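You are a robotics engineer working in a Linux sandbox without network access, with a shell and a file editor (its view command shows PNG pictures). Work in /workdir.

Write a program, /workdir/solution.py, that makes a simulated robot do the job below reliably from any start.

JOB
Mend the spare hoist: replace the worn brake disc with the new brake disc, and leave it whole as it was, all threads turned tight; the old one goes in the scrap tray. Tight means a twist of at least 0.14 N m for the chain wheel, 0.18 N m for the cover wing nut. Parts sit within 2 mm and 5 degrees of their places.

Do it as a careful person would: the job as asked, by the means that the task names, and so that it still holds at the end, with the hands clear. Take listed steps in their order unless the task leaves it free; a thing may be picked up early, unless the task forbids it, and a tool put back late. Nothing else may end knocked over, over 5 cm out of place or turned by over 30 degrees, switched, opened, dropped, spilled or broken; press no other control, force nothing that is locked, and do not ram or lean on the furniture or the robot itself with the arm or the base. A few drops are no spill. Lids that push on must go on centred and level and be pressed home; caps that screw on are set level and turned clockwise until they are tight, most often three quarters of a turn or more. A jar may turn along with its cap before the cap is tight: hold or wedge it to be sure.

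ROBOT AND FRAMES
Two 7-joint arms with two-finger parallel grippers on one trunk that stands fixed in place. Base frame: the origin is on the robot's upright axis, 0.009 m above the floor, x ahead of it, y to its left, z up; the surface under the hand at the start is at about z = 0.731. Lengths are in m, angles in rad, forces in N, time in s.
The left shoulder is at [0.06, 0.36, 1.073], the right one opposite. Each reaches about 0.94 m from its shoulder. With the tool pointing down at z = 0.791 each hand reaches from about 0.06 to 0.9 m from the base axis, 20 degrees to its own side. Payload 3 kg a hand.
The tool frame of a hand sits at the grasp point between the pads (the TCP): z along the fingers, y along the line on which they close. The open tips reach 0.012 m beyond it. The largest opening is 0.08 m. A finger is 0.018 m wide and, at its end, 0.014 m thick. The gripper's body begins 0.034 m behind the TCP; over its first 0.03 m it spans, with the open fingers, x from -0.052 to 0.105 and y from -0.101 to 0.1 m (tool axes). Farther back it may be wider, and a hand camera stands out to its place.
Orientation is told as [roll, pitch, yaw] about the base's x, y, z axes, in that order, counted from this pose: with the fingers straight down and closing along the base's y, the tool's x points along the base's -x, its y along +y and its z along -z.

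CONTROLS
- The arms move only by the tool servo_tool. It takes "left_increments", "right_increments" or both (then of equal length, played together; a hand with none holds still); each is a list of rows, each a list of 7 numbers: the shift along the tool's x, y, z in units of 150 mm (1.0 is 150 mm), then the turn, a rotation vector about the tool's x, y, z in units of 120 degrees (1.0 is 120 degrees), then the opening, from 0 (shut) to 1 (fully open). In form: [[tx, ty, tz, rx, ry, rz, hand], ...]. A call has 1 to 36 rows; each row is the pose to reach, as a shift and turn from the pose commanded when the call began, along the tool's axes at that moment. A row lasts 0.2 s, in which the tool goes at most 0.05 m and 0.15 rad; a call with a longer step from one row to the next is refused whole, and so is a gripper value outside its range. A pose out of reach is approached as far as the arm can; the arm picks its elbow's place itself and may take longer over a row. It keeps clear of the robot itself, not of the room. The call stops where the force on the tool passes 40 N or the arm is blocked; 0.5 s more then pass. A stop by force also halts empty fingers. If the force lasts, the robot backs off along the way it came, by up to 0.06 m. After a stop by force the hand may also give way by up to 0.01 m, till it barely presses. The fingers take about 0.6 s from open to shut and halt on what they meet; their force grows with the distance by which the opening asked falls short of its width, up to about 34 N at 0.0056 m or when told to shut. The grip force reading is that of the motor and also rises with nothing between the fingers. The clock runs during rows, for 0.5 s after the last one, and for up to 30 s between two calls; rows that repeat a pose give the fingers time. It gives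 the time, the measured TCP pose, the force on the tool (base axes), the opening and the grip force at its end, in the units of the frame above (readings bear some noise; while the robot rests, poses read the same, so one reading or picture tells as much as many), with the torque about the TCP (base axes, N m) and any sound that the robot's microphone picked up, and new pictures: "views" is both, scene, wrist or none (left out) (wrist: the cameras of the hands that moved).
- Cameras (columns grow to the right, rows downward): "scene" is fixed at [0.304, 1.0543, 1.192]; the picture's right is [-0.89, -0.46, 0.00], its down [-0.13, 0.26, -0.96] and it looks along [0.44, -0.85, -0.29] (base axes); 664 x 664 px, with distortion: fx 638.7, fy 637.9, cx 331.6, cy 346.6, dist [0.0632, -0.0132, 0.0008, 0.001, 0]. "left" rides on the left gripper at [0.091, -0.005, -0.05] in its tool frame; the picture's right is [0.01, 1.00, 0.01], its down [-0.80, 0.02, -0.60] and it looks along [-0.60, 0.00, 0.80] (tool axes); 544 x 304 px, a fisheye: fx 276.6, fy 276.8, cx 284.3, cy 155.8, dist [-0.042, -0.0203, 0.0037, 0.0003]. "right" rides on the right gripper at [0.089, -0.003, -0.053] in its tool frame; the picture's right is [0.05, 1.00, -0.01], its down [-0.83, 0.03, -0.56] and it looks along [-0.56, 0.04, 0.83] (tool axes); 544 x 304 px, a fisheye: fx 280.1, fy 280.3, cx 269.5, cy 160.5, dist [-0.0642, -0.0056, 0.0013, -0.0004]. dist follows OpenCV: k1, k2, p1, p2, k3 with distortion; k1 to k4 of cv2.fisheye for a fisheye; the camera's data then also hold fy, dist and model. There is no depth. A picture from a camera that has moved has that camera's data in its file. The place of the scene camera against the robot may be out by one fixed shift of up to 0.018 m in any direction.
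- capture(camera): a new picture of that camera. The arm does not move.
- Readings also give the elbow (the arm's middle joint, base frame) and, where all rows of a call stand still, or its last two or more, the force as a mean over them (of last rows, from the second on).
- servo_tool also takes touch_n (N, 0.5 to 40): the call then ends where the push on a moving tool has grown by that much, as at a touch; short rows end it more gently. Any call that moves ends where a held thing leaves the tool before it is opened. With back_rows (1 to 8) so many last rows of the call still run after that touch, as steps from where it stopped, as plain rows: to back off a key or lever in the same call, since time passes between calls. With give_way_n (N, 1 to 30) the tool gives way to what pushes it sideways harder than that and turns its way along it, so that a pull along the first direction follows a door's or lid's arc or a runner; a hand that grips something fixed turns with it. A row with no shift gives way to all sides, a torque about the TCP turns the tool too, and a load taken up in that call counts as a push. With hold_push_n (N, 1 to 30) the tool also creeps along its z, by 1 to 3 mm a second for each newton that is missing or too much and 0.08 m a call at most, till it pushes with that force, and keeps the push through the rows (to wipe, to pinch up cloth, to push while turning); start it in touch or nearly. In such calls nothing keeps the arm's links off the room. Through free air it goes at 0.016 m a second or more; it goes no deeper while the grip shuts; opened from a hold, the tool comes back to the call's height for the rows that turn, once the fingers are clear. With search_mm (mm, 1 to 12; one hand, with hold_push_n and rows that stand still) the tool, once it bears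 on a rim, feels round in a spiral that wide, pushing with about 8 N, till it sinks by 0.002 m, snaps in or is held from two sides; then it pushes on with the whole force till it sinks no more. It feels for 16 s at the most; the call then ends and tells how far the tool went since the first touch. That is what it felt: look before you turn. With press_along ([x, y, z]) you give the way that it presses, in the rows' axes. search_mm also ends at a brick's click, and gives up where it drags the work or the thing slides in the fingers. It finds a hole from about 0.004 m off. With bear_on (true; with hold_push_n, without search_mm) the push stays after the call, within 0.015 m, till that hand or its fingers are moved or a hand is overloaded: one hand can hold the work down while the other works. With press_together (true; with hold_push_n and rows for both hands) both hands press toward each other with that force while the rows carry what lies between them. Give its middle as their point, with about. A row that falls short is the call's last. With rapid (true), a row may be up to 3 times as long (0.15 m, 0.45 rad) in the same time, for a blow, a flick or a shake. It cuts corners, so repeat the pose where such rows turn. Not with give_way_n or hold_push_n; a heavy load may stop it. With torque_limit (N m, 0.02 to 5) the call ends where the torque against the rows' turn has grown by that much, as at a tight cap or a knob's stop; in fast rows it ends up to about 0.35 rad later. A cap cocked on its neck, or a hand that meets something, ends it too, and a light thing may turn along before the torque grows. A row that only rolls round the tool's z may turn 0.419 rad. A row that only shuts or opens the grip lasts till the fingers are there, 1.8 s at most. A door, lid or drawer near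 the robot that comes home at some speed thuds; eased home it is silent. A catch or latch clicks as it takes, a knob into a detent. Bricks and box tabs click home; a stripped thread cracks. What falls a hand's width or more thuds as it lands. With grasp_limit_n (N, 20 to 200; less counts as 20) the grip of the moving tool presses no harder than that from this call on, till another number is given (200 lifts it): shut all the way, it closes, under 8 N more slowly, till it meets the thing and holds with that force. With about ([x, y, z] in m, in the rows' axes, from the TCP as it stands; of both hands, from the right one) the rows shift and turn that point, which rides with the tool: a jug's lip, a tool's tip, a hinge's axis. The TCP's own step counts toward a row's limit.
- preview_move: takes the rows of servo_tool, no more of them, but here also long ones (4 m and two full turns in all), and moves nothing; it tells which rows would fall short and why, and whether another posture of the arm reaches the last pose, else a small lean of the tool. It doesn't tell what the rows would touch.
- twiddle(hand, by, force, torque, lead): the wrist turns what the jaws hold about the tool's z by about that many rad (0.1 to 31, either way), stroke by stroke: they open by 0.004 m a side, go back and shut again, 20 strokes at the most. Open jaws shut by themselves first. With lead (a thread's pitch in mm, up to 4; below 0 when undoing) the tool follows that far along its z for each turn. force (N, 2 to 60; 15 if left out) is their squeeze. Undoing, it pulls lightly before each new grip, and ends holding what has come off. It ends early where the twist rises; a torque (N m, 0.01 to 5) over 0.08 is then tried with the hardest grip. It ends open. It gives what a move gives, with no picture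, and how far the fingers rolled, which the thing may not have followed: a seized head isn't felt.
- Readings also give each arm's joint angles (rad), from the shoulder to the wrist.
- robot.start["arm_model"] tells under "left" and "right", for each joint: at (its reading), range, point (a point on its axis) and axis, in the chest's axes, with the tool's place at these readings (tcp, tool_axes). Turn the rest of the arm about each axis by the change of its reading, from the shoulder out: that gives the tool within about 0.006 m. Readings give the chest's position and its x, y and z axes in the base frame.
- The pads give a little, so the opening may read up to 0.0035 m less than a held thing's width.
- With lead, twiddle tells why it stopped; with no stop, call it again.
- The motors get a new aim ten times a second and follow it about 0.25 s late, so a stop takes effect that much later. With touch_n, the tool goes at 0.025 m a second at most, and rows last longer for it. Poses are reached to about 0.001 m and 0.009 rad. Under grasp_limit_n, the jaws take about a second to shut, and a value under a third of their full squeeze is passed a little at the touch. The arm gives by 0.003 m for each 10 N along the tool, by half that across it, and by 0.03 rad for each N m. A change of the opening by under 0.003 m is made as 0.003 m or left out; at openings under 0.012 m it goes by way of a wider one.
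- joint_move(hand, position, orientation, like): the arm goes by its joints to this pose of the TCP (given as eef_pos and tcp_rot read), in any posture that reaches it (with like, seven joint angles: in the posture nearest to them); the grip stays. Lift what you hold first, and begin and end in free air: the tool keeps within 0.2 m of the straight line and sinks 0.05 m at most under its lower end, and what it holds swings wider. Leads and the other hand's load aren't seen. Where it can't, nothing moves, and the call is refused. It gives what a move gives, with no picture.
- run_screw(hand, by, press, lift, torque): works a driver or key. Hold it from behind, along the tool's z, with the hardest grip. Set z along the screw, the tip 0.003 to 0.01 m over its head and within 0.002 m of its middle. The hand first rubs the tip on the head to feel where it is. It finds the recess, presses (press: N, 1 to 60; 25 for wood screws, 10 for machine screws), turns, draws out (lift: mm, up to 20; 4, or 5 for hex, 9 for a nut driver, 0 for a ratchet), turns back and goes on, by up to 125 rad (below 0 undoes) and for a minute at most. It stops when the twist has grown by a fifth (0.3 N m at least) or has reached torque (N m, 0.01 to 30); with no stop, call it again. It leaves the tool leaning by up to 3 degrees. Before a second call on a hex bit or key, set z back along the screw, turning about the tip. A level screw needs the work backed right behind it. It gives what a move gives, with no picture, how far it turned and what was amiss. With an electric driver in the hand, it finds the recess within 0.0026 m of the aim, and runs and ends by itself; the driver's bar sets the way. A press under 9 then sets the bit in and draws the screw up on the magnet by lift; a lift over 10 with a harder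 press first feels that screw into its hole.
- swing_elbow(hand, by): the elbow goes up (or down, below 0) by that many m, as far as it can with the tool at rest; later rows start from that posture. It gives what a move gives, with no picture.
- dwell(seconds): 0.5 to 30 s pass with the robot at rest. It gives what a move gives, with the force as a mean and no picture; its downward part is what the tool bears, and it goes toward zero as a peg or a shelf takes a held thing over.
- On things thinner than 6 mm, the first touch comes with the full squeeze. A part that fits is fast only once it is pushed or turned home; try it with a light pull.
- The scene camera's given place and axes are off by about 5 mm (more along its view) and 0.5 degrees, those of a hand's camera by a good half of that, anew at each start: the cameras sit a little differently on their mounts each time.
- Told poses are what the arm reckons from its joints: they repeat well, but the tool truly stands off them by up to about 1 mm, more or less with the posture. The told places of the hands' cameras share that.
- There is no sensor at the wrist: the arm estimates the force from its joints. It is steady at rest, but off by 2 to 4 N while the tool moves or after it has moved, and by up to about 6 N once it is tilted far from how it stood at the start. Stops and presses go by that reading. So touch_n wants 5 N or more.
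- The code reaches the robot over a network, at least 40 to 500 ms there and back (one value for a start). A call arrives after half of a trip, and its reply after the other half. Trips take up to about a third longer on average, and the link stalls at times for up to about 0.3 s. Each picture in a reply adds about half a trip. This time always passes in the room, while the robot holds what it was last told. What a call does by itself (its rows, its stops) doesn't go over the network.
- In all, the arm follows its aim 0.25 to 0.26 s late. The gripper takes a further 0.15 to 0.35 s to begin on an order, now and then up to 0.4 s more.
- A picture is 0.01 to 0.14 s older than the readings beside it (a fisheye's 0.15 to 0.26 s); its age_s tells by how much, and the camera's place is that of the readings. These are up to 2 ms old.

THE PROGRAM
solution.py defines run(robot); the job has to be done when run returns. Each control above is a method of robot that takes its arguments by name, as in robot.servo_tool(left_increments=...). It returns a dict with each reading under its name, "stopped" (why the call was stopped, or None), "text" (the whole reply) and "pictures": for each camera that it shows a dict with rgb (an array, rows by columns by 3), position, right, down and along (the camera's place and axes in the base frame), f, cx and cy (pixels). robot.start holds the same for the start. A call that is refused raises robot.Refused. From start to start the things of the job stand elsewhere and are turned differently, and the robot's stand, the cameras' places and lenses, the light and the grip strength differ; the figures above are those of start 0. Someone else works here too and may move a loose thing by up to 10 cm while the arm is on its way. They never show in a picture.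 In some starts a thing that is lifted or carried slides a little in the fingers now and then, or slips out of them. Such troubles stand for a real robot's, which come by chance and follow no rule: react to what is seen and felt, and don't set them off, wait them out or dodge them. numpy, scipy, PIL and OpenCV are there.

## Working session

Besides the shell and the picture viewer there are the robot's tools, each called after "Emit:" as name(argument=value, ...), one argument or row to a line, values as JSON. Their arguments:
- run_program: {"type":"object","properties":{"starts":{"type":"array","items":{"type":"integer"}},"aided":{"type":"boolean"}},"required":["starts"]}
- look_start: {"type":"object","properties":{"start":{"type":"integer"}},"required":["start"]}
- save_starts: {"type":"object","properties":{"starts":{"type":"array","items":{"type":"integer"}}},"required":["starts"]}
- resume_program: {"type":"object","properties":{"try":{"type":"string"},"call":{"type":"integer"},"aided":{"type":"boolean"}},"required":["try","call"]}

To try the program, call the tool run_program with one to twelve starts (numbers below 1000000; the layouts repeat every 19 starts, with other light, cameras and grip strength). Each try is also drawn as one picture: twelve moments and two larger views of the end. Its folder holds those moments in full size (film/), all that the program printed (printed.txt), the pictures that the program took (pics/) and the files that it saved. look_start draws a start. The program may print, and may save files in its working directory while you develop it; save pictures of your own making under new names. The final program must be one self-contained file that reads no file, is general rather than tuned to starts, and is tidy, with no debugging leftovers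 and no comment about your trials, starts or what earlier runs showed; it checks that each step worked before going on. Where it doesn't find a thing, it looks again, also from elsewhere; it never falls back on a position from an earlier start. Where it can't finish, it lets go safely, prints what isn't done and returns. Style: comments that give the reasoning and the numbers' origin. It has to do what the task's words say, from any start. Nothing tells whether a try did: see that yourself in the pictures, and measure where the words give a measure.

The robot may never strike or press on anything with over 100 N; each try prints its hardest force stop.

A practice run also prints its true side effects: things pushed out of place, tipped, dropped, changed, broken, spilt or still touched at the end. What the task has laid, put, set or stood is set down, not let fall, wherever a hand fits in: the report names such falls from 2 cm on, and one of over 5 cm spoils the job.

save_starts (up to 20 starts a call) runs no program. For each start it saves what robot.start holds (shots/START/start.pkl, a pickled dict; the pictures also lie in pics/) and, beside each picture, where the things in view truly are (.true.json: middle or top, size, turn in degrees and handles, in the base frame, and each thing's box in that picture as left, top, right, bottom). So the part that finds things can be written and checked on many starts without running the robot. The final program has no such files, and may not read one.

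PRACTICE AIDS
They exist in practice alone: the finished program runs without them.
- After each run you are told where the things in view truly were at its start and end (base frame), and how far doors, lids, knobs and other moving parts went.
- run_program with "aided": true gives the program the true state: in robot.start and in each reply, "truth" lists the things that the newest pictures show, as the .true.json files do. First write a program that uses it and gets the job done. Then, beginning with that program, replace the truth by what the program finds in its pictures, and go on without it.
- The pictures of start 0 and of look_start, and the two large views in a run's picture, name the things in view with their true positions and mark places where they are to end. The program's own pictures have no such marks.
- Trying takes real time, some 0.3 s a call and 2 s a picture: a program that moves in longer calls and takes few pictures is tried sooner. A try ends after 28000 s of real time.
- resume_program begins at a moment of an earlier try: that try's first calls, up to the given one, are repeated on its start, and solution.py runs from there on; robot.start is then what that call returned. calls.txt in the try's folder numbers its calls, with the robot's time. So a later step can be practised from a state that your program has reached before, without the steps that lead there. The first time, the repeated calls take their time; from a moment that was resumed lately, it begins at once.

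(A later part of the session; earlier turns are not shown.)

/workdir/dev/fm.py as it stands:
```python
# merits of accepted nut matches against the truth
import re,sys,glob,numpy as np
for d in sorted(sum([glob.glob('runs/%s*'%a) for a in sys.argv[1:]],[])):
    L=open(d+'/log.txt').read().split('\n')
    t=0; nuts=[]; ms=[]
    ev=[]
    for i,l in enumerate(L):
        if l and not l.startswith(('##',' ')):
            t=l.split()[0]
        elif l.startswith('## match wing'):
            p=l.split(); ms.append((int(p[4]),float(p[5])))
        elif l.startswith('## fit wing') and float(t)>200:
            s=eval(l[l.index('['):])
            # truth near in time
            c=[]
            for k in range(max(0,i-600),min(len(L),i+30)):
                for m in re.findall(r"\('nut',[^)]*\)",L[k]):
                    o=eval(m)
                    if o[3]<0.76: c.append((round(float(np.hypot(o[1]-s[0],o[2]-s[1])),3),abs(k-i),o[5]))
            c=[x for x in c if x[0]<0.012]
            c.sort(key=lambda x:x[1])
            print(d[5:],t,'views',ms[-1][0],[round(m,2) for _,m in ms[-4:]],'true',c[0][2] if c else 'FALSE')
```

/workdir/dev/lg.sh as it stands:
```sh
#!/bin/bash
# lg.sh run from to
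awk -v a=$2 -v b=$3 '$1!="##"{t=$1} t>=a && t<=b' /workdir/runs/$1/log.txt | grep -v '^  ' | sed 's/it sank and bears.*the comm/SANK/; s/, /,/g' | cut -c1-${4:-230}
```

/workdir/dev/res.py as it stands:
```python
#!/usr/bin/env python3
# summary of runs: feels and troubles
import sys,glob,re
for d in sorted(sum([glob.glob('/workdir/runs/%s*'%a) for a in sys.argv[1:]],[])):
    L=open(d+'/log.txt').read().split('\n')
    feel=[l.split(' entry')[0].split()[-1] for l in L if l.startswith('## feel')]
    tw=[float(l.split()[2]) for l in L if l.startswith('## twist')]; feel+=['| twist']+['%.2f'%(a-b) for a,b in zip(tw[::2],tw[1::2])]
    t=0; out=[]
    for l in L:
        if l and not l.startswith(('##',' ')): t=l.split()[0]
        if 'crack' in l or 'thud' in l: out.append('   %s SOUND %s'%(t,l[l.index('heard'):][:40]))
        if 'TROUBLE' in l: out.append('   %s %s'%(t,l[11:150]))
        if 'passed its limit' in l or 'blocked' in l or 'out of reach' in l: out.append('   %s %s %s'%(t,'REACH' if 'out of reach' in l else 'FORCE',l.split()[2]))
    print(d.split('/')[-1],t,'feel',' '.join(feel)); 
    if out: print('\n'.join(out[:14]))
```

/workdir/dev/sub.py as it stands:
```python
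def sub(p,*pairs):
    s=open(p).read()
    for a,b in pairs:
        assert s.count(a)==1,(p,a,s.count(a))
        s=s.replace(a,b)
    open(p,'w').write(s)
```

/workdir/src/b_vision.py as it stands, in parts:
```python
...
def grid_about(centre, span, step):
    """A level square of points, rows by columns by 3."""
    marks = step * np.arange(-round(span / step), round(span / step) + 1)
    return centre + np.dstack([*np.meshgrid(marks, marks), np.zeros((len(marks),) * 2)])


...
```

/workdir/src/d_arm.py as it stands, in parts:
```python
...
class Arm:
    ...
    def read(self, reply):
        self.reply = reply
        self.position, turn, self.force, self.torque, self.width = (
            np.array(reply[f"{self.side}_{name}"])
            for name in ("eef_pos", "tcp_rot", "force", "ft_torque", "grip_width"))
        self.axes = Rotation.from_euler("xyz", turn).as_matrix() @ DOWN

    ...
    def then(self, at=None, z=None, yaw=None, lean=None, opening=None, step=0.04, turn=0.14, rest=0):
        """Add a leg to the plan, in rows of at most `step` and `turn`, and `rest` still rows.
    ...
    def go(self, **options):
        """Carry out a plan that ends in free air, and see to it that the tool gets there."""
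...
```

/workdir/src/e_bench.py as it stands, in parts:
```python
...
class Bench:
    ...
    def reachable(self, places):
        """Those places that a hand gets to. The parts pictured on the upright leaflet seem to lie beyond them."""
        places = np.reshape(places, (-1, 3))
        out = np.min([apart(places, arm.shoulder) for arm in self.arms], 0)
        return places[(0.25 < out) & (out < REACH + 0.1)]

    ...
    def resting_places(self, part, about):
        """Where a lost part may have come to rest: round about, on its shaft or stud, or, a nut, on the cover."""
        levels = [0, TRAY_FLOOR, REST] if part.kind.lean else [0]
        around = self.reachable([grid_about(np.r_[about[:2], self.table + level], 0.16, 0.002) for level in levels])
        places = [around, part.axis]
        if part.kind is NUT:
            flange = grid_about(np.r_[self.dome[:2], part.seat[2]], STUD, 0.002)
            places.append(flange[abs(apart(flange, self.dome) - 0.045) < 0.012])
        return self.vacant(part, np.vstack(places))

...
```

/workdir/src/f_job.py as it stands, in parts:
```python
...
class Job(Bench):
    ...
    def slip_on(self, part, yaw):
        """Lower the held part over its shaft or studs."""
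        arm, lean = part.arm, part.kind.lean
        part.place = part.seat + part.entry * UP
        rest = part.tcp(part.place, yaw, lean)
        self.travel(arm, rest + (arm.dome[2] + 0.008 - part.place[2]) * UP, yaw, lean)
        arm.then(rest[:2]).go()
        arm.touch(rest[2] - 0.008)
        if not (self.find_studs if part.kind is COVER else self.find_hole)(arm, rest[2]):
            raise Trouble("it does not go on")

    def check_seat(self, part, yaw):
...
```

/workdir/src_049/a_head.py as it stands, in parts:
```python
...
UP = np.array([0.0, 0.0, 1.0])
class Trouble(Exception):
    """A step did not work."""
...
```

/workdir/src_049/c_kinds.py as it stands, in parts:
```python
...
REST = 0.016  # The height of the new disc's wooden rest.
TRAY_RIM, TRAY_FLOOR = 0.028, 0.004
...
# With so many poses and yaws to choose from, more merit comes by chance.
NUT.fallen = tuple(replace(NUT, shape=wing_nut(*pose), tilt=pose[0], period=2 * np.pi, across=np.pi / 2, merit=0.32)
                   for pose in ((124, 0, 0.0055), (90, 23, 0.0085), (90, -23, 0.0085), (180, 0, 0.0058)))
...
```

```bash
cd /workdir && dev/lg.sh 051_start3 2862 2896 230; grep "take_up/creep" runs/051_start3/log.txt | tail -11 | grep -v "##" | cut -c1-170; echo; dev/lg.sh 051_start8 1590 1660 200 | grep -v limber
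```

```text
2862 R free_hand/let_go/open_to p=[0.5276,-0.1736,0.8183] r=[-0.004,0.002,-0.735] F=[-2.3,-1.5,-2.7] Tz=0.15 w=0.0797/0 j=[0.2,0.1,-0.1,0.4,1.2]   
2864 R free_hand p=[0.5275,-0.1737,0.9581] r=[-0.002,0.0,-0.735] F=[-2.2,-1.4,-1.8] Tz=-0.05 w=0.0797/0 j=[0.2,0.2,-0.0,0.8,1.1]   
## TROUBLE  every try with the wing nut failed
## DROP LOST wing nut {(0.215,-0.174,np.float64(0.0),0),(0.097,-0.192,np.float64(-0.005),124)}
2866 R _carry_out/free_hand/let_go/open_to p=[0.5275,-0.1737,0.9581] r=[0.0,0.0,-0.735] F=[-2.6,-1.3,-1.8] Tz=-0.04 w=0.0797/0 j=[0.2,0.2,-0.0,0.8,1.1]   
2867 R _carry_out/free_hand p=[0.5275,-0.1737,0.9581] r=[0.0,0.0,-0.735] F=[-2.6,-1.2,-1.6] Tz=-0.05 w=0.0797/0 j=[0.2,0.2,-0.0,0.8,1.1]   
2870 R screw_on/take_up/limber_up/travel p=[0.6146,-0.3608,1.0996] r=[0.005,-0.002,0.002] F=[-2.5,1.0,-1.9] Tz=0.15 w=0.0797/0 j=[0.0,-0.0,0.0,1.1,-0.0]   
2871 R take_up/limber_up/travel/creep p=[0.6146,-0.3608,1.0997] r=[0.005,-0.004,0.0] F=[-2.4,1.1,-1.8] Tz=0.15 w=0.0797/0 j=[0.0,-0.0,0.0,1.1,-0.0]   
2873 R screw_on/take_up/limber_up/unwind p=[0.4498,-0.3603,1.1499] r=[-0.003,-0.005,0.0] F=[-0.8,0.0,-2.4] Tz=0.11 w=0.0797/0 j=[0.0,-0.0,-0.0,1.3,0.0]   
2878 R locate/<genexpr>/look_closely/travel p=[0.5369,-0.2943,0.9582] r=[-0.002,-0.009,2.796] F=[-1.6,-0.7,-1.9] Tz=0.14 w=0.0797/0 j=[0.4,-0.3,-0.0,0.8,-2.7]   
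2885 R <genexpr>/look_closely/travel/creep p=[0.5367,-0.2948,0.8178] r=[0.002,0.002,2.796] F=[-2.0,-0.1,-2.2] Tz=0.21 w=0.0797/0 j=[0.4,-0.2,0.2,0.4,-2.8]   
2886 R locate/<genexpr>/look_closely/look p=[0.5368,-0.2947,0.8179] r=[0.002,0.002,2.796] F=[-2.1,-0.1,-1.8] Tz=0.22 w=0.0797/0 j=[0.4,-0.2,0.2,0.4,-2.8]   
## look 115
## match wing nut 1 0.309 [0.5366,-0.2953,0.7426] 2.73
## fit wing nut [0.5377,-0.2955,0.7426,2.818,0.9657]
2889 R screw_on/take_up/travel/creep p=[0.5369,-0.2953,0.7887] r=[0.002,0.0,2.813] F=[-2.6,0.5,-0.5] Tz=0.05 w=0.0397/0 j=[0.4,-0.2,0.2,0.3,-2.8]   
2892 R screw_on/take_up/creep p=[0.5372,-0.295,0.7621] r=[-0.003,-0.003,2.82] F=[-3.7,0.5,-0.6] Tz=0.18 w=0.0397/0 j=[0.3,-0.1,0.3,0.3,-2.9] TOUCH  [('rest',0.561,-0.226,0.742,-161.0,0)]
## TROUBLE screw_on/take_up/creep the right hand met something on its way
2892 R free_hand/let_go/open_to p=[0.5372,-0.295,0.7621] r=[-0.003,-0.003,2.82] F=[-3.2,0.6,-1.0] Tz=0.19 w=0.0397/0 j=[0.3,-0.1,0.3,0.3,-2.9]   
2896 R free_hand p=[0.5378,-0.2967,0.958] r=[-0.003,-0.001,2.82] F=[-2.2,-0.7,-3.1] Tz=-0.07 w=0.0397/0 j=[0.4,-0.2,-0.0,0.7,-2.7]   
2962 R screw_on/take_up/creep p=[0.5363, -0.2953, 0.7625] r=[0.0, 0.002, 2.805] F=[-2.9, -0.7, -0.8] Tz=0.09 w=0.0397/0 j=[0.3, -0.2, 0.3, 0.3, -2.9] TOUCH  [('rest', 0.5
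3032 R screw_on/take_up/creep p=[0.5369, -0.2954, 0.7621] r=[-0.004, 0.002, 2.795] F=[-2.6, -0.4, 0.5] Tz=0.15 w=0.0397/0 j=[0.3, -0.2, 0.3, 0.3, -2.9] TOUCH  [('rest', 0
3102 R screw_on/take_up/creep p=[0.5367, -0.2954, 0.7621] r=[-0.007, 0.0, 2.801] F=[-2.5, -0.4, -1.7] Tz=0.11 w=0.0397/0 j=[0.3, -0.1, 0.3, 0.3, -2.9] TOUCH  [('rest', 0.
3166 R screw_on/take_up/creep p=[0.5367, -0.2953, 0.7622] r=[0.002, -0.002, -0.342] F=[-2.1, 0.2, -0.5] Tz=0.15 w=0.0397/0 j=[0.3, -0.1, 0.2, 0.3, 0.3] TOUCH  [('rest', 0
3220 R screw_on/take_up/creep p=[0.5368, -0.2948, 0.7624] r=[0.0, -0.002, -0.352] F=[-3.1, -0.2, -1.4] Tz=0.08 w=0.0397/0 j=[0.1, 0.1, -0.1, 0.3, 0.6] TOUCH  [('rest', 0.

1590 L press_on/_slip_on/slip_on/touch p=[0.7044,0.1244,0.8971] r=[-0.002,0.005,-1.203] F=[-2.0,0.2,-0.1] Tz=-0.14 w=0.0203/34 j=[-0.0,0.5,-0.4,0.9,-0.6] TOUCH  
1592 L press_on/_slip_on/slip_on/touch p=[0.7045,0.1244,0.8971] r=[-0.002,0.005,-1.203] F=[-2.1,0.2,-0.1] Tz=-0.14 w=0.0203/34 j=[-0.0,0.5,-0.4,0.9,-0.6] TOUCH  
1610 L press_on/_slip_on/slip_on/find_hole p=[0.7006,0.1277,0.897] r=[0.005,-0.001,-1.204] F=[-2.9,-3.1,7.0] Tz=-0.21 w=0.0203/34 j=[-0.0,0.4,-0.3,0.9,-0.7]  ['went: [-0.0041,0.0032,0.0]'] 
1626 L press_on/_slip_on/slip_on/find_hole p=[0.6977,0.1226,0.897] r=[0.003,0.0,-1.197] F=[0.9,-1.6,8.0] Tz=-0.16 w=0.0203/34 j=[-0.0,0.4,-0.3,0.9,-0.6]  ['went: [-0.0029,-0.0051,0.0]'] 
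## TROUBLE press_on/_slip_on/slip_on it does not go on
1628 L free_hand/comes_up p=[0.6959,0.124,0.8981] r=[-0.004,0.004,-1.196] F=[-1.0,0.1,0.5] Tz=-0.18 w=0.0203/34 j=[-0.0,0.4,-0.3,0.9,-0.6]   
1630 L free_hand/let_go/open_to p=[0.6963,0.1239,0.8919] r=[-0.009,0.003,-1.195] F=[-1.2,1.2,-0.8] Tz=-0.22 w=0.0354/0 j=[-0.0,0.4,-0.3,0.9,-0.6]   
1631 L free_hand p=[0.6966,0.1238,0.9454] r=[-0.009,0.003,-1.195] F=[-2.3,0.0,-0.2] Tz=-0.17 w=0.0354/0 j=[-0.0,0.5,-0.3,1.0,-0.7]   
1643 L locate/<genexpr>/look_closely/travel p=[0.7047,0.1253,0.9486] r=[-0.004,0.002,-1.195] F=[-2.0,0.4,-1.8] Tz=-0.27 w=0.0798/0 j=[0.2,0.2,-0.1,1.0,-0.8]   
1644 L locate/<genexpr>/look_closely/travel p=[0.704,0.1247,0.9497] r=[0.002,0.001,-1.201] F=[-1.0,1.1,-0.7] Tz=-0.23 w=0.0798/0 j=[0.2,0.2,-0.1,1.0,-0.8]   
1646 L <genexpr>/look_closely/travel/creep p=[0.7043,0.1245,0.9468] r=[0.002,0.0,-1.199] F=[-1.6,0.1,1.4] Tz=-0.21 w=0.0798/0 j=[0.2,0.2,-0.1,1.0,-0.8]   
1647 L locate/<genexpr>/look_closely/look p=[0.7042,0.1244,0.9469] r=[0.002,0.0,-1.199] F=[-1.7,0.1,1.3] Tz=-0.21 w=0.0798/0 j=[0.2,0.2,-0.1,1.0,-0.8]   
## look 49
## match shaft cap 1 0.0 [0.0,0.0,0.0] 0.0
1651 L <genexpr>/guesses/look_round/travel p=[0.7246,0.1238,0.95] r=[0.0,0.248,0.003] F=[-0.5,0.8,-0.8] Tz=-0.15 w=0.0/26 j=[0.3,-0.0,0.1,1.4,0.3]   
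1652 L guesses/look_round/travel/creep p=[0.7246,0.1239,0.9501] r=[0.0,0.248,0.001] F=[-0.6,0.8,-0.8] Tz=-0.15 w=0.0/27 j=[0.3,-0.0,0.1,1.4,0.3]   
1654 L <genexpr>/guesses/look_round/look p=[0.7246,0.1239,0.9501] r=[0.0,0.248,0.001] F=[-0.6,0.7,-0.8] Tz=-0.15 w=0.0/26 j=[0.3,-0.0,0.1,1.4,0.3]   
## look 50
1657 L <genexpr>/guesses/look_round/travel p=[0.6492,0.1682,0.9499] r=[0.002,0.253,-0.006] F=[-1.4,-1.4,-0.1] Tz=-0.34 w=0.0/27 j=[0.3,-0.0,0.1,1.2,0.3]   
1658 L guesses/look_round/travel/creep p=[0.6498,0.1671,0.95] r=[0.002,0.255,-0.006] F=[-1.6,-2.0,0.0] Tz=-0.36 w=0.0/26 j=[0.3,-0.0,0.1,1.2,0.3]   
1660 L <genexpr>/guesses/look_round/look p=[0.6498,0.1671,0.9501] r=[0.002,0.253,0.004] F=[-2.1,-2.2,-0.6] Tz=-0.27 w=0.0/25 j=[0.3,-0.0,0.1,1.2,0.3]   
## look 51
```

```bash
cd /workdir && grep "'rest'" runs/051_start3/log.txt | sed 's/, /,/g; s/F=.*w=/w=/; s/j=\[[^]]*\]//' | cut -c1-230 | head -12;  python3 dev/fm.py 051 | grep FALSE
```

```text
1 L survey/overview p=[0.5797,0.2,1.1201] r=[-0.002,0.216,-0.004] w=0.0/26    [('ring',0.727,-0.095,0.827,-94.0,0),('ratchet',0.727,-0.095,0.832,-94.0,0),('new',0.703,0.089,0.759,80.0,0),('cover',0.727,-0.095,0.856,-94.0,0),('whee
1638 R screw_on/take_up/stand_up/touch p=[0.6864,0.0595,0.7625] r=[0.002,0.0,2.669] w=0.0499/0  TOUCH  [('rest',0.704,0.089,0.742,-100.0,0)]
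1640 R screw_on/take_up/stand_up/touch p=[0.6864,0.0594,0.7625] r=[-0.004,0.0,2.669] w=0.0499/0  TOUCH  [('rest',0.704,0.089,0.743,-100.0,0)]
1645 R screw_on/take_up/stand_up p=[0.686,0.0589,0.7821] r=[-0.004,0.0,2.669] w=0.0058/33    [('rest',0.703,0.068,0.762,-117.0,0)]
1650 R screw_on/take_up/stand_up/travel p=[0.5376,-0.2057,0.9581] r=[0.005,0.887,1.888] w=0.0058/33    [('rest',0.558,-0.216,0.929,-162.0,51)]
1657 R take_up/stand_up/travel/creep p=[0.5369,-0.2056,0.7912] r=[0.005,0.887,1.89] w=0.0058/33    [('rest',0.557,-0.216,0.762,-162.0,51)]
1662 R screw_on/take_up/stand_up p=[0.5376,-0.2049,0.7719] r=[-0.005,0.88,1.883] w=0.0058/33  TOUCH  [('rest',0.558,-0.216,0.743,-162.0,50)]
1663 R take_up/stand_up/let_go/open_to p=[0.5368,-0.2047,0.7722] r=[-0.003,0.887,1.883] w=0.0288/0    [('nut',0.515,-0.151,0.742,-86.0,3),('rest',0.561,-0.226,0.743,-161.0,0)]
2365 R screw_on/take_up/stand_up p=[0.5368,-0.2042,0.7765] r=[0.0,0.888,1.883] w=0.031/33  TOUCH  [('nut',0.537,-0.206,0.754,4.0,39),('rest',0.561,-0.226,0.743,-162.0,0)]
2587 R take_up/stand_up/let_go/open_to p=[0.5372,-0.2051,0.7759] r=[-0.012,0.89,1.875] w=0.0365/0    [('nut',0.517,-0.182,0.738,-150.0,124),('rest',0.561,-0.226,0.743,-161.0,0)]
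2892 R screw_on/take_up/creep p=[0.5372,-0.295,0.7621] r=[-0.003,-0.003,2.82] w=0.0397/0  TOUCH  [('rest',0.561,-0.226,0.742,-161.0,0)]
2962 R screw_on/take_up/creep p=[0.5363,-0.2953,0.7625] r=[0.0,0.002,2.805] w=0.0397/0  TOUCH  [('rest',0.561,-0.226,0.742,-161.0,0)]
051_start169 1574 views 2 [0.15, 0.18, 0.18, 0.37] true FALSE
051_start169 1686 views 3 [0.13, 0.33, 0.15, 0.11] true FALSE
051_start169 1731 views 2 [0.24, 0.32, 0.14, 0.16] true FALSE
051_start169 1817 views 2 [0.11, 0.14, 0.11, 0.09] true FALSE
051_start169 2102 views 2 [0.17, 0.32, 0.15, 0.11] true FALSE
051_start169 2195 views 2 [0.16, 0.15, 0.15, 0.16] true FALSE
051_start169 2438 views 1 [0.15, 0.15, 0.16, 0.3] true FALSE
051_start169 2497 views 2 [0.14, 0.14, 0.16, 0.17] true FALSE
051_start169 2575 views 2 [0.12, 0.1, 0.12, 0.12] true FALSE
051_start169 2630 views 2 [0.14, 0.13, 0.13, 0.16] true FALSE
051_start169 2695 views 2 [0.11, 0.15, 0.13, 0.17] true FALSE
051_start169 2762 views 2 [0.09, 0.13, 0.12, 0.11] true FALSE
051_start3 1614 views 3 [0.15, 0.23, 0.18, 0.12] true FALSE
051_start3 2886 views 1 [0.14, 0.2, 0.18, 0.31] true FALSE
051_start3 2938 views 2 [0.1, 0.13, 0.15, 0.18] true FALSE
051_start3 3008 views 2 [0.1, 0.13, 0.16, 0.17] true FALSE
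051_start3 3078 views 2 [0.09, 0.12, 0.13, 0.16] true FALSE
051_start3 3147 views 2 [0.11, 0.13, 0.16, 0.19] true FALSE
051_start3 3201 views 2 [0.11, 0.12, 0.14, 0.13] true FALSE
051_start8 2307 views 2 [0.18, 0.25, 0.22, 0.2] true FALSE
051_start8 2773 views 1 [0.11, 0.14, 0.16, 0.28] true FALSE
051_start8 3214 views 2 [0.2, 0.35, 0.16, 0.13] true FALSE
```

```bash
cd /workdir && python3 - <<'E'
exec(open('dev/sub.py').read())
sub('src/c_kinds.py',("merit=0.32)","merit=0.37)"))
sub('src/e_bench.py',
('''        levels = [0, TRAY_FLOOR, REST] if part.kind.lean else [0]
        around = self.reachable([grid_about(np.r_[about[:2], self.table + level], 0.16, 0.002) for level in levels])
''','''        levels = {self.table, self.table + REST} & {self.table, part.place[2]}  # The rest may have moved with it.
        around = self.reachable([grid_about(np.r_[about[:2], level], 0.16, 0.002) for level in levels])
'''))
sub('src/f_job.py',
('''            raise Trouble("it does not go on")
''','''            arm.then(z=self.travel_height, step=0.005).go()
            raise Trouble("it does not go on")
'''))
E
sed -n '/def resting_places/,/return self.vacant/p' src/e_bench.py
```

```text
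    def resting_places(self, part, about):
        """Where a lost part may have come to rest: round about, on its shaft or stud, or, a nut, on the cover."""
        levels = {self.table, self.table + REST} & {self.table, part.place[2]}  # The rest may have moved with it.
        around = self.reachable([grid_about(np.r_[about[:2], level], 0.16, 0.002) for level in levels])
        places = [around, part.axis]
        if part.kind is NUT:
            flange = grid_about(np.r_[self.dome[:2], part.seat[2]], STUD, 0.002)
            places.append(flange[abs(apart(flange, self.dome) - 0.045) < 0.012])
        return self.vacant(part, np.vstack(places))
```

```bash
cd /workdir && python3 - <<'E'
exec(open('dev/sub.py').read())
sub('src/e_bench.py',
('''        levels = {self.table, self.table + REST} & {self.table, part.place[2]}  # The rest may have moved with it.
        around = self.reachable([grid_about(np.r_[about[:2], level], 0.16, 0.002) for level in levels])
        places = [around, part.axis]
''','''        around = self.reachable(grid_about(np.r_[about[:2], self.table], 0.16, 0.002))
        places = [around, part.axis]
        if abs(part.place[2] - self.table - REST) < 0.005:  # Its rest may have been moved along with it.
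            places.append(around + REST * UP)
'''))
E
dev/mk.sh dev/log2.py
```

```text
1264 solution.py
```

Emit:
run_program(
  starts=[173,174,175,176,177,178,179,180,181,182,183,169],
)

```text
start 173: the program ran to its end; ended at 1512 s after 641 calls; force stops 0; side effects: none; picture: runs/052_start173/film.png
truly, at the start (base frame, m): bronze backing ring middle [0.704, 0.059, 0.82], turned -89.0 degrees; ratchet middle [0.704, 0.059, 0.827], turned -89.0 degrees; new brake disc middle [0.734, 0.224, 0.752], turned -74.0 degrees; hoist cover middle [0.704, 0.059, 0.869], turned -89.0 degrees; chain wheel middle [0.704, 0.059, 0.854], turned -89.0 degrees; cover wing nut middle [0.703, 0.121, 0.873], turned -95.0 degrees; cover wing nut middle [0.705, -0.003, 0.873], turned -41.0 degrees; worn brake disc middle [0.704, 0.059, 0.834], turned -89.0 degrees; hoist scrap top [0.594, -0.226, 0.737], turned -107.0 degrees; disc rest middle [0.731, 0.224, 0.741], turned -72.0 degrees; scrap tray middle [0.594, -0.226, 0.748], turned -107.0 degrees; hoist leaflet middle [0.9, 0.217, 0.859], turned -81.0 degrees
truly, at the end (base frame, m): bronze backing ring middle [0.704, 0.059, 0.82], turned -89.0 degrees; ratchet middle [0.704, 0.059, 0.827], turned -89.0 degrees; new brake disc middle [0.704, 0.059, 0.834], turned -36.0 degrees; hoist cover middle [0.704, 0.06, 0.869], turned -89.0 degrees; chain wheel middle [0.704, 0.059, 0.854], turned -63.0 degrees; cover wing nut middle [0.703, 0.121, 0.872], turned -18.0 degrees; cover wing nut middle [0.705, -0.003, 0.872], turned -81.0 degrees; worn brake disc middle [0.595, -0.226, 0.74], turned -106.0 degrees; hoist scrap top [0.594, -0.226, 0.737], turned -107.0 degrees
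The hoist is mended.

start 174: the program ran to its end; ended at 1471 s after 647 calls; force stops 0; side effects: none; picture: runs/052_start174/film.png
truly, at the start (base frame, m): bronze backing ring middle [0.727, -0.095, 0.829], turned -94.0 degrees; ratchet middle [0.727, -0.095, 0.836], turned -94.0 degrees; new brake disc middle [0.703, 0.089, 0.761], turned 80.0 degrees; hoist cover middle [0.727, -0.095, 0.877], turned -94.0 degrees; chain wheel middle [0.727, -0.095, 0.863], turned -94.0 degrees; cover wing nut middle [0.731, -0.034, 0.883], turned 132.0 degrees; cover wing nut middle [0.722, -0.157, 0.881], turned -94.0 degrees; hoist scrap top [0.85, -0.327, 0.747], turned -98.0 degrees; disc rest middle [0.703, 0.089, 0.751], turned -100.0 degrees
truly, at the end (base frame, m): bronze backing ring middle [0.727, -0.096, 0.829], turned -94.0 degrees; ratchet middle [0.727, -0.095, 0.836], turned -94.0 degrees; new brake disc middle [0.726, -0.096, 0.843], turned 71.0 degrees; hoist cover middle [0.727, -0.095, 0.877], turned -94.0 degrees; chain wheel middle [0.727, -0.095, 0.863], turned 79.0 degrees; cover wing nut middle [0.731, -0.034, 0.881], turned -133.0 degrees; cover wing nut middle [0.722, -0.157, 0.881], turned -133.0 degrees; worn brake disc middle [0.85, -0.325, 0.749], turned -117.0 degrees; hoist scrap top [0.85, -0.327, 0.747], turned -98.0 degrees
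Looking again, as the scrap tray is not to be seen.
The hoist is mended.

start 175: the program ran to its end; ended at 1726 s after 707 calls; force stops 0; side effects: none; picture: runs/052_start175/film.png
truly, at the start (base frame, m): bronze backing ring middle [0.761, 0.042, 0.827], turned -83.0 degrees; ratchet middle [0.761, 0.042, 0.834], turned -83.0 degrees; new brake disc middle [0.618, 0.25, 0.76], turned 134.0 degrees; hoist cover middle [0.761, 0.042, 0.875], turned -83.0 degrees; chain wheel middle [0.761, 0.042, 0.861], turned -83.0 degrees; cover wing nut middle [0.754, 0.104, 0.879], turned -83.0 degrees; cover wing nut middle [0.768, -0.02, 0.88], turned 26.0 degrees; worn brake disc middle [0.761, 0.042, 0.841], turned -83.0 degrees; hoist scrap top [0.698, -0.167, 0.743], turned -127.0 degrees; disc rest middle [0.619, 0.255, 0.748], turned -60.0 degrees; scrap tray middle [0.698, -0.167, 0.753], turned -127.0 degrees
truly, at the end (base frame, m): bronze backing ring middle [0.761, 0.042, 0.827], turned -83.0 degrees; ratchet middle [0.761, 0.042, 0.834], turned -83.0 degrees; new brake disc middle [0.761, 0.042, 0.841], turned 124.0 degrees; hoist cover middle [0.761, 0.042, 0.875], turned -83.0 degrees; chain wheel middle [0.761, 0.042, 0.861], turned -75.0 degrees; cover wing nut middle [0.754, 0.104, 0.879], turned -31.0 degrees; cover wing nut middle [0.768, -0.02, 0.879], turned -67.0 degrees; worn brake disc middle [0.699, -0.165, 0.746], turned -103.0 degrees; hoist scrap top [0.698, -0.167, 0.743], turned -127.0 degrees
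The hoist is mended.

start 176: the program ran to its end; ended at 1651 s after 689 calls; force stops 0; side effects: none; picture: runs/052_start176/film.png
truly, at the start (base frame, m): bronze backing ring middle [0.746, -0.075, 0.829], turned -96.0 degrees; ratchet middle [0.746, -0.075, 0.836], turned -96.0 degrees; new brake disc middle [0.848, 0.182, 0.76], turned 49.0 degrees; hoist cover middle [0.746, -0.075, 0.877], turned -96.0 degrees; chain wheel middle [0.746, -0.075, 0.862], turned -96.0 degrees; cover wing nut middle [0.753, -0.014, 0.88], turned -96.0 degrees; cover wing nut middle [0.74, -0.136, 0.88], turned -96.0 degrees; hoist scrap top [0.795, -0.311, 0.746], turned -94.0 degrees; scrap tray middle [0.795, -0.311, 0.756], turned -94.0 degrees
truly, at the end (base frame, m): bronze backing ring middle [0.746, -0.076, 0.829], turned -94.0 degrees; ratchet middle [0.746, -0.076, 0.836], turned -94.0 degrees; new brake disc middle [0.747, -0.075, 0.843], turned 24.0 degrees; hoist cover middle [0.747, -0.075, 0.877], turned -96.0 degrees; chain wheel middle [0.746, -0.075, 0.862], turned 24.0 degrees; cover wing nut middle [0.753, -0.014, 0.88], turned -64.0 degrees; cover wing nut middle [0.74, -0.136, 0.88], turned -86.0 degrees; worn brake disc middle [0.797, -0.311, 0.749], turned -117.0 degrees; hoist scrap top [0.795, -0.311, 0.746], turned -94.0 degrees
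The hoist is mended.

start 177: the program ran to its end; ended at 1548 s after 703 calls; force stops 0; side effects: none; picture: runs/052_start177/film.png
truly, at the start (base frame, m): bronze backing ring middle [0.707, -0.065, 0.825], turned -95.0 degrees; ratchet middle [0.707, -0.065, 0.833], turned -95.0 degrees; new brake disc middle [0.604, 0.172, 0.753], turned 56.0 degrees; hoist cover middle [0.707, -0.065, 0.877], turned -95.0 degrees; chain wheel middle [0.707, -0.065, 0.861], turned -95.0 degrees; cover wing nut middle [0.712, 0.0, 0.882], turned -75.0 degrees; cover wing nut middle [0.701, -0.131, 0.88], turned -95.0 degrees; worn brake disc middle [0.707, -0.065, 0.84], turned -95.0 degrees; hoist scrap top [0.68, -0.359, 0.736], turned -73.0 degrees; disc rest middle [0.604, 0.172, 0.741], turned -127.0 degrees
truly, at the end (base frame, m): bronze backing ring middle [0.707, -0.065, 0.825], turned -95.0 degrees; ratchet middle [0.707, -0.065, 0.833], turned -95.0 degrees; new brake disc middle [0.707, -0.066, 0.84], turned 41.0 degrees; hoist cover middle [0.707, -0.064, 0.877], turned -95.0 degrees; chain wheel middle [0.707, -0.065, 0.861], turned 43.0 degrees; cover wing nut middle [0.712, 0.0, 0.88], turned -72.0 degrees; cover wing nut middle [0.701, -0.131, 0.88], turned -78.0 degrees; worn brake disc middle [0.679, -0.352, 0.739], turned -120.0 degrees; hoist scrap top [0.68, -0.359, 0.736], turned -73.0 degrees
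Trouble with the chain wheel: the fingers did not close on it squarely.
The hoist is mended.

start 178: the program ran to its end; ended at 1528 s after 721 calls; force stops 0; side effects: none; picture: runs/052_start178/film.png
truly, at the start (base frame, m): bronze backing ring middle [0.655, 0.084, 0.829], turned -92.0 degrees; ratchet middle [0.655, 0.084, 0.836], turned -92.0 degrees; new brake disc middle [0.529, 0.291, 0.761], turned 62.0 degrees; hoist cover middle [0.655, 0.084, 0.877], turned -92.0 degrees; chain wheel middle [0.655, 0.084, 0.863], turned -92.0 degrees; cover wing nut middle [0.657, 0.146, 0.881], turned 58.0 degrees; cover wing nut middle [0.653, 0.022, 0.881], turned 139.0 degrees; worn brake disc middle [0.655, 0.084, 0.843], turned -92.0 degrees; hoist scrap top [0.674, -0.287, 0.745], turned -101.0 degrees; disc rest middle [0.532, 0.287, 0.75], turned -103.0 degrees; scrap tray middle [0.674, -0.287, 0.755], turned -101.0 degrees
truly, at the end (base frame, m): bronze backing ring middle [0.655, 0.084, 0.829], turned -92.0 degrees; ratchet middle [0.655, 0.084, 0.836], turned -92.0 degrees; new brake disc middle [0.655, 0.084, 0.843], turned 42.0 degrees; hoist cover middle [0.656, 0.084, 0.877], turned -92.0 degrees; chain wheel middle [0.655, 0.084, 0.863], turned 10.0 degrees; cover wing nut middle [0.657, 0.146, 0.881], turned -41.0 degrees; cover wing nut middle [0.653, 0.022, 0.881], turned -33.0 degrees; worn brake disc middle [0.673, -0.284, 0.748], turned -106.0 degrees; hoist scrap top [0.674, -0.287, 0.745], turned -101.0 degrees; disc rest middle [0.532, 0.287, 0.75], turned -103.0 degrees
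The hoist is mended.

start 179: the program ran to its end; ended at 1682 s after 690 calls; force stops 0; side effects: none; picture: runs/052_start179/film.png
truly, at the start (base frame, m): bronze backing ring middle [0.704, 0.124, 0.821], turned -88.0 degrees; ratchet middle [0.704, 0.124, 0.828], turned -88.0 degrees; new brake disc middle [0.543, 0.3, 0.753], turned 75.0 degrees; hoist cover middle [0.704, 0.124, 0.869], turned -88.0 degrees; chain wheel middle [0.704, 0.124, 0.855], turned -88.0 degrees; cover wing nut middle [0.702, 0.186, 0.873], turned -88.0 degrees; cover wing nut middle [0.706, 0.062, 0.873], turned -88.0 degrees; worn brake disc middle [0.704, 0.124, 0.835], turned -88.0 degrees; hoist scrap top [0.588, -0.172, 0.737], turned -87.0 degrees; disc rest middle [0.542, 0.298, 0.742], turned -84.0 degrees; scrap tray middle [0.588, -0.172, 0.746], turned -87.0 degrees
truly, at the end (base frame, m): bronze backing ring middle [0.704, 0.124, 0.821], turned -88.0 degrees; ratchet middle [0.704, 0.124, 0.828], turned -88.0 degrees; hoist cover middle [0.705, 0.124, 0.869], turned -89.0 degrees; chain wheel middle [0.704, 0.124, 0.855], turned 41.0 degrees; cover wing nut middle [0.702, 0.186, 0.873], turned -91.0 degrees; cover wing nut middle [0.706, 0.062, 0.873], turned -89.0 degrees; worn brake disc middle [0.59, -0.17, 0.74], turned -100.0 degrees; hoist scrap top [0.588, -0.172, 0.737], turned -87.0 degrees; disc rest middle [0.542, 0.298, 0.742], turned -84.0 degrees
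The hoist is mended.

start 180: the program ran to its end; ended at 1498 s after 665 calls; force stops 0; side effects: none; picture: runs/052_start180/film.png
truly, at the start (base frame, m): bronze backing ring middle [0.692, 0.134, 0.819], turned -89.0 degrees; ratchet middle [0.692, 0.134, 0.826], turned -89.0 degrees; new brake disc middle [0.567, 0.267, 0.751], turned 71.0 degrees; hoist cover middle [0.692, 0.134, 0.867], turned -89.0 degrees; chain wheel middle [0.692, 0.134, 0.852], turned -89.0 degrees; cover wing nut middle [0.69, 0.196, 0.87], turned -89.0 degrees; cover wing nut middle [0.693, 0.072, 0.871], turned 9.0 degrees; worn brake disc middle [0.692, 0.134, 0.833], turned -89.0 degrees; hoist scrap top [0.626, -0.168, 0.735], turned -67.0 degrees; disc rest middle [0.568, 0.263, 0.74], turned -123.0 degrees; scrap tray middle [0.626, -0.168, 0.745], turned -67.0 degrees
truly, at the end (base frame, m): bronze backing ring middle [0.692, 0.134, 0.819], turned -89.0 degrees; ratchet middle [0.692, 0.134, 0.826], turned -89.0 degrees; new brake disc middle [0.692, 0.133, 0.833], turned 53.0 degrees; hoist cover middle [0.692, 0.133, 0.867], turned -89.0 degrees; chain wheel middle [0.692, 0.134, 0.852], turned -60.0 degrees; cover wing nut middle [0.69, 0.196, 0.87], turned -94.0 degrees; cover wing nut middle [0.693, 0.072, 0.87], turned -113.0 degrees; worn brake disc middle [0.627, -0.167, 0.738], turned -102.0 degrees; hoist scrap top [0.626, -0.168, 0.735], turned -67.0 degrees
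The hoist is mended.

start 181: the program ran to its end; ended at 1559 s after 672 calls; force stops 0; side effects: none; picture: runs/052_start181/film.png
truly, at the start (base frame, m): bronze backing ring middle [0.656, 0.036, 0.841], turned -86.0 degrees; ratchet middle [0.656, 0.036, 0.849], turned -86.0 degrees; new brake disc middle [0.585, 0.251, 0.767], turned -128.0 degrees; hoist cover middle [0.656, 0.036, 0.893], turned -86.0 degrees; chain wheel middle [0.656, 0.036, 0.877], turned -86.0 degrees; cover wing nut middle [0.651, 0.101, 0.899], turned -63.0 degrees; cover wing nut middle [0.661, -0.03, 0.898], turned 50.0 degrees; worn brake disc middle [0.656, 0.036, 0.856], turned -86.0 degrees; hoist scrap top [0.702, -0.219, 0.752], turned -76.0 degrees; disc rest middle [0.583, 0.255, 0.756], turned -115.0 degrees; scrap tray middle [0.702, -0.219, 0.762], turned -76.0 degrees
truly, at the end (base frame, m): bronze backing ring middle [0.656, 0.036, 0.841], turned -85.0 degrees; ratchet middle [0.656, 0.036, 0.849], turned -85.0 degrees; new brake disc middle [0.656, 0.036, 0.856], turned -141.0 degrees; hoist cover middle [0.657, 0.035, 0.893], turned -86.0 degrees; chain wheel middle [0.656, 0.036, 0.877], turned 19.0 degrees; cover wing nut middle [0.651, 0.101, 0.896], turned -106.0 degrees; cover wing nut middle [0.661, -0.03, 0.896], turned 15.0 degrees; worn brake disc middle [0.703, -0.218, 0.755], turned -108.0 degrees; hoist scrap top [0.702, -0.219, 0.752], turned -76.0 degrees
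The hoist is mended.

start 182: the program ran to its end; ended at 1705 s after 781 calls; force stops 0; side effects: none; picture: runs/052_start182/film.png
truly, at the start (base frame, m): bronze backing ring middle [0.653, -0.028, 0.831], turned -92.0 degrees; ratchet middle [0.653, -0.028, 0.838], turned -92.0 degrees; new brake disc middle [0.609, 0.228, 0.763], turned 86.0 degrees; hoist cover middle [0.653, -0.028, 0.88], turned -92.0 degrees; chain wheel middle [0.653, -0.028, 0.865], turned -92.0 degrees; cover wing nut middle [0.655, 0.034, 0.884], turned 16.0 degrees; cover wing nut middle [0.651, -0.09, 0.885], turned -84.0 degrees; hoist scrap top [0.562, -0.351, 0.747], turned -128.0 degrees; disc rest middle [0.612, 0.227, 0.752], turned -94.0 degrees; scrap tray middle [0.562, -0.351, 0.757], turned -128.0 degrees
truly, at the end (base frame, m): bronze backing ring middle [0.653, -0.028, 0.831], turned -92.0 degrees; ratchet middle [0.653, -0.028, 0.838], turned -92.0 degrees; new brake disc middle [0.653, -0.029, 0.846], turned 72.0 degrees; hoist cover middle [0.654, -0.028, 0.88], turned -92.0 degrees; chain wheel middle [0.653, -0.028, 0.865], turned -43.0 degrees; cover wing nut middle [0.655, 0.034, 0.884], turned -119.0 degrees; cover wing nut middle [0.651, -0.09, 0.884], turned 15.0 degrees; worn brake disc middle [0.562, -0.351, 0.75], turned -119.0 degrees; hoist scrap top [0.562, -0.351, 0.747], turned -128.0 degrees; scrap tray middle [0.562, -0.351, 0.757], turned -128.0 degrees
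Trouble with the chain wheel: it slipped out of the right hand.
Trouble with the chain wheel: it slipped out of the right hand.
Trouble with the new disc: it slipped out of the left hand.
The hoist is mended.

start 183: the program ran to its end; ended at 1617 s after 697 calls; force stops 0; side effects: none; picture: runs/052_start183/film.png
truly, at the start (base frame, m): bronze backing ring middle [0.764, 0.063, 0.833], turned -96.0 degrees; ratchet middle [0.764, 0.063, 0.84], turned -96.0 degrees; new brake disc middle [0.625, 0.246, 0.765], turned 81.0 degrees; hoist cover middle [0.764, 0.063, 0.881], turned -96.0 degrees; chain wheel middle [0.764, 0.063, 0.866], turned -96.0 degrees; cover wing nut middle [0.771, 0.124, 0.884], turned -96.0 degrees; cover wing nut middle [0.758, 0.002, 0.884], turned -96.0 degrees; hoist scrap top [0.642, -0.199, 0.75], turned -147.0 degrees; disc rest middle [0.627, 0.247, 0.754], turned -111.0 degrees; scrap tray middle [0.642, -0.199, 0.76], turned -147.0 degrees
truly, at the end (base frame, m): bronze backing ring middle [0.764, 0.063, 0.833], turned -96.0 degrees; ratchet middle [0.764, 0.063, 0.84], turned -96.0 degrees; hoist cover middle [0.765, 0.063, 0.881], turned -96.0 degrees; chain wheel middle [0.764, 0.063, 0.866], turned 84.0 degrees; cover wing nut middle [0.771, 0.124, 0.884], turned -89.0 degrees; cover wing nut middle [0.758, 0.002, 0.884], turned -137.0 degrees; worn brake disc middle [0.638, -0.194, 0.753], turned -104.0 degrees; hoist scrap top [0.642, -0.199, 0.75], turned -147.0 degrees
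Trouble with the chain wheel: it slipped out of the left hand.
The hoist is mended.

start 169: the program ran to its end; ended at 1656 s after 733 calls; force stops 0; side effects: none; picture: runs/052_start169/film.png
truly, at the start (base frame, m): bronze backing ring middle [0.724, -0.003, 0.83], turned -97.0 degrees; ratchet middle [0.724, -0.003, 0.837], turned -97.0 degrees; new brake disc middle [0.725, 0.228, 0.759], turned -88.0 degrees; hoist cover middle [0.724, -0.003, 0.879], turned -97.0 degrees; chain wheel middle [0.724, -0.003, 0.864], turned -97.0 degrees; cover wing nut middle [0.732, 0.06, 0.885], turned 165.0 degrees; cover wing nut middle [0.716, -0.067, 0.883], turned -97.0 degrees; worn brake disc middle [0.724, -0.003, 0.844], turned -97.0 degrees; hoist scrap top [0.806, -0.294, 0.744], turned -98.0 degrees; disc rest middle [0.73, 0.229, 0.748], turned -69.0 degrees
truly, at the end (base frame, m): bronze backing ring middle [0.724, -0.003, 0.83], turned -97.0 degrees; ratchet middle [0.724, -0.003, 0.837], turned -97.0 degrees; new brake disc middle [0.724, -0.004, 0.844], turned -112.0 degrees; hoist cover middle [0.724, -0.003, 0.879], turned -97.0 degrees; chain wheel middle [0.724, -0.003, 0.864], turned 71.0 degrees; cover wing nut middle [0.732, 0.06, 0.883], turned -92.0 degrees; cover wing nut middle [0.716, -0.067, 0.883], turned -146.0 degrees; worn brake disc middle [0.807, -0.291, 0.747], turned -122.0 degrees; hoist scrap top [0.806, -0.294, 0.744], turned -98.0 degrees
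The hoist is mended.
```

```bash
cd /workdir && python3 dev/res.py 052 | grep feel | cut -c5-130; grep -h "## feel chain\|## feel wing" runs/052_*/log.txt | awk '{print $3,$NF}' | sort | awk '{if(!($1 in lo))lo[$1]=$2; hi[$1]=$2} END{for(k in lo) print k,lo[k],hi[k]}'
```

```text
start169 1656 feel 0.0 -0.2 -0.5 0.2 1.2 0.1 0.1 -0.8 -0.1 | twist 0.14 0.14 0.32 0.54 0.51 0.65 0.44 0.39 0.63
start173 1511 feel -0.0 -0.2 0.2 -0.1 1.5 0.2 -0.0 -0.1 -0.5 | twist 0.60 0.49 0.59 0.38 0.50 0.78
start174 1471 feel -0.4 -0.8 -0.7 -1.3 1.0 -0.5 0.1 -1.1 -1.4 | twist 0.48 0.33 0.73 0.34 0.55
start175 1726 feel -0.0 1.4 0.1 -0.1 1.2 -0.1 0.1 -0.2 -0.3 | twist 0.11 0.50 0.35 0.52 0.90 0.38 0.64
start176 1651 feel -0.1 -0.9 -0.5 0.1 1.3 0.0 0.1 -0.1 -0.4 | twist 0.65 0.55 0.44 0.57
start177 1548 feel 0.2 1.9 0.3 0.1 1.3 0.1 0.2 -0.3 -0.4 | twist 0.58 0.49 0.51 0.73 0.36 0.46 0.79
start178 1528 feel -0.2 1.0 -0.4 -0.0 1.1 -0.3 -0.1 -0.4 0.0 | twist 0.45 0.29 0.49 0.72 0.31 0.56
start179 1682 feel -0.0 0.1 -0.0 -0.3 1.1 -0.1 -0.1 -0.2 -0.3 | twist 0.14 0.78 0.33 0.46 0.64 0.39 0.58
start180 1498 feel -0.2 0.6 0.0 -0.3 1.1 -0.1 -0.1 -0.3 -0.3 | twist 0.09 0.67 0.35 0.84 0.49 0.51 0.58
start181 1559 feel -0.1 -0.2 0.0 -0.2 1.2 -0.1 0.0 -0.1 -0.3 | twist 0.48 0.33 0.55 0.35 0.75
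start182 1705 feel -0.1 0.2 0.2 0.1 0.2 1.1 -0.1 0.0 0.1 -0.3 | twist 0.11 0.30 0.34 0.10 0.40 0.21 0.49 0.67 0.25 0.71
start183 1617 feel -0.1 0.4 -0.0 -0.1 1.2 0.2 0.0 -0.2 -0.1 | twist 0.65 0.36 0.76 0.39 0.65
chain 0.0105 0.0165
wing 0.006 0.0099
```

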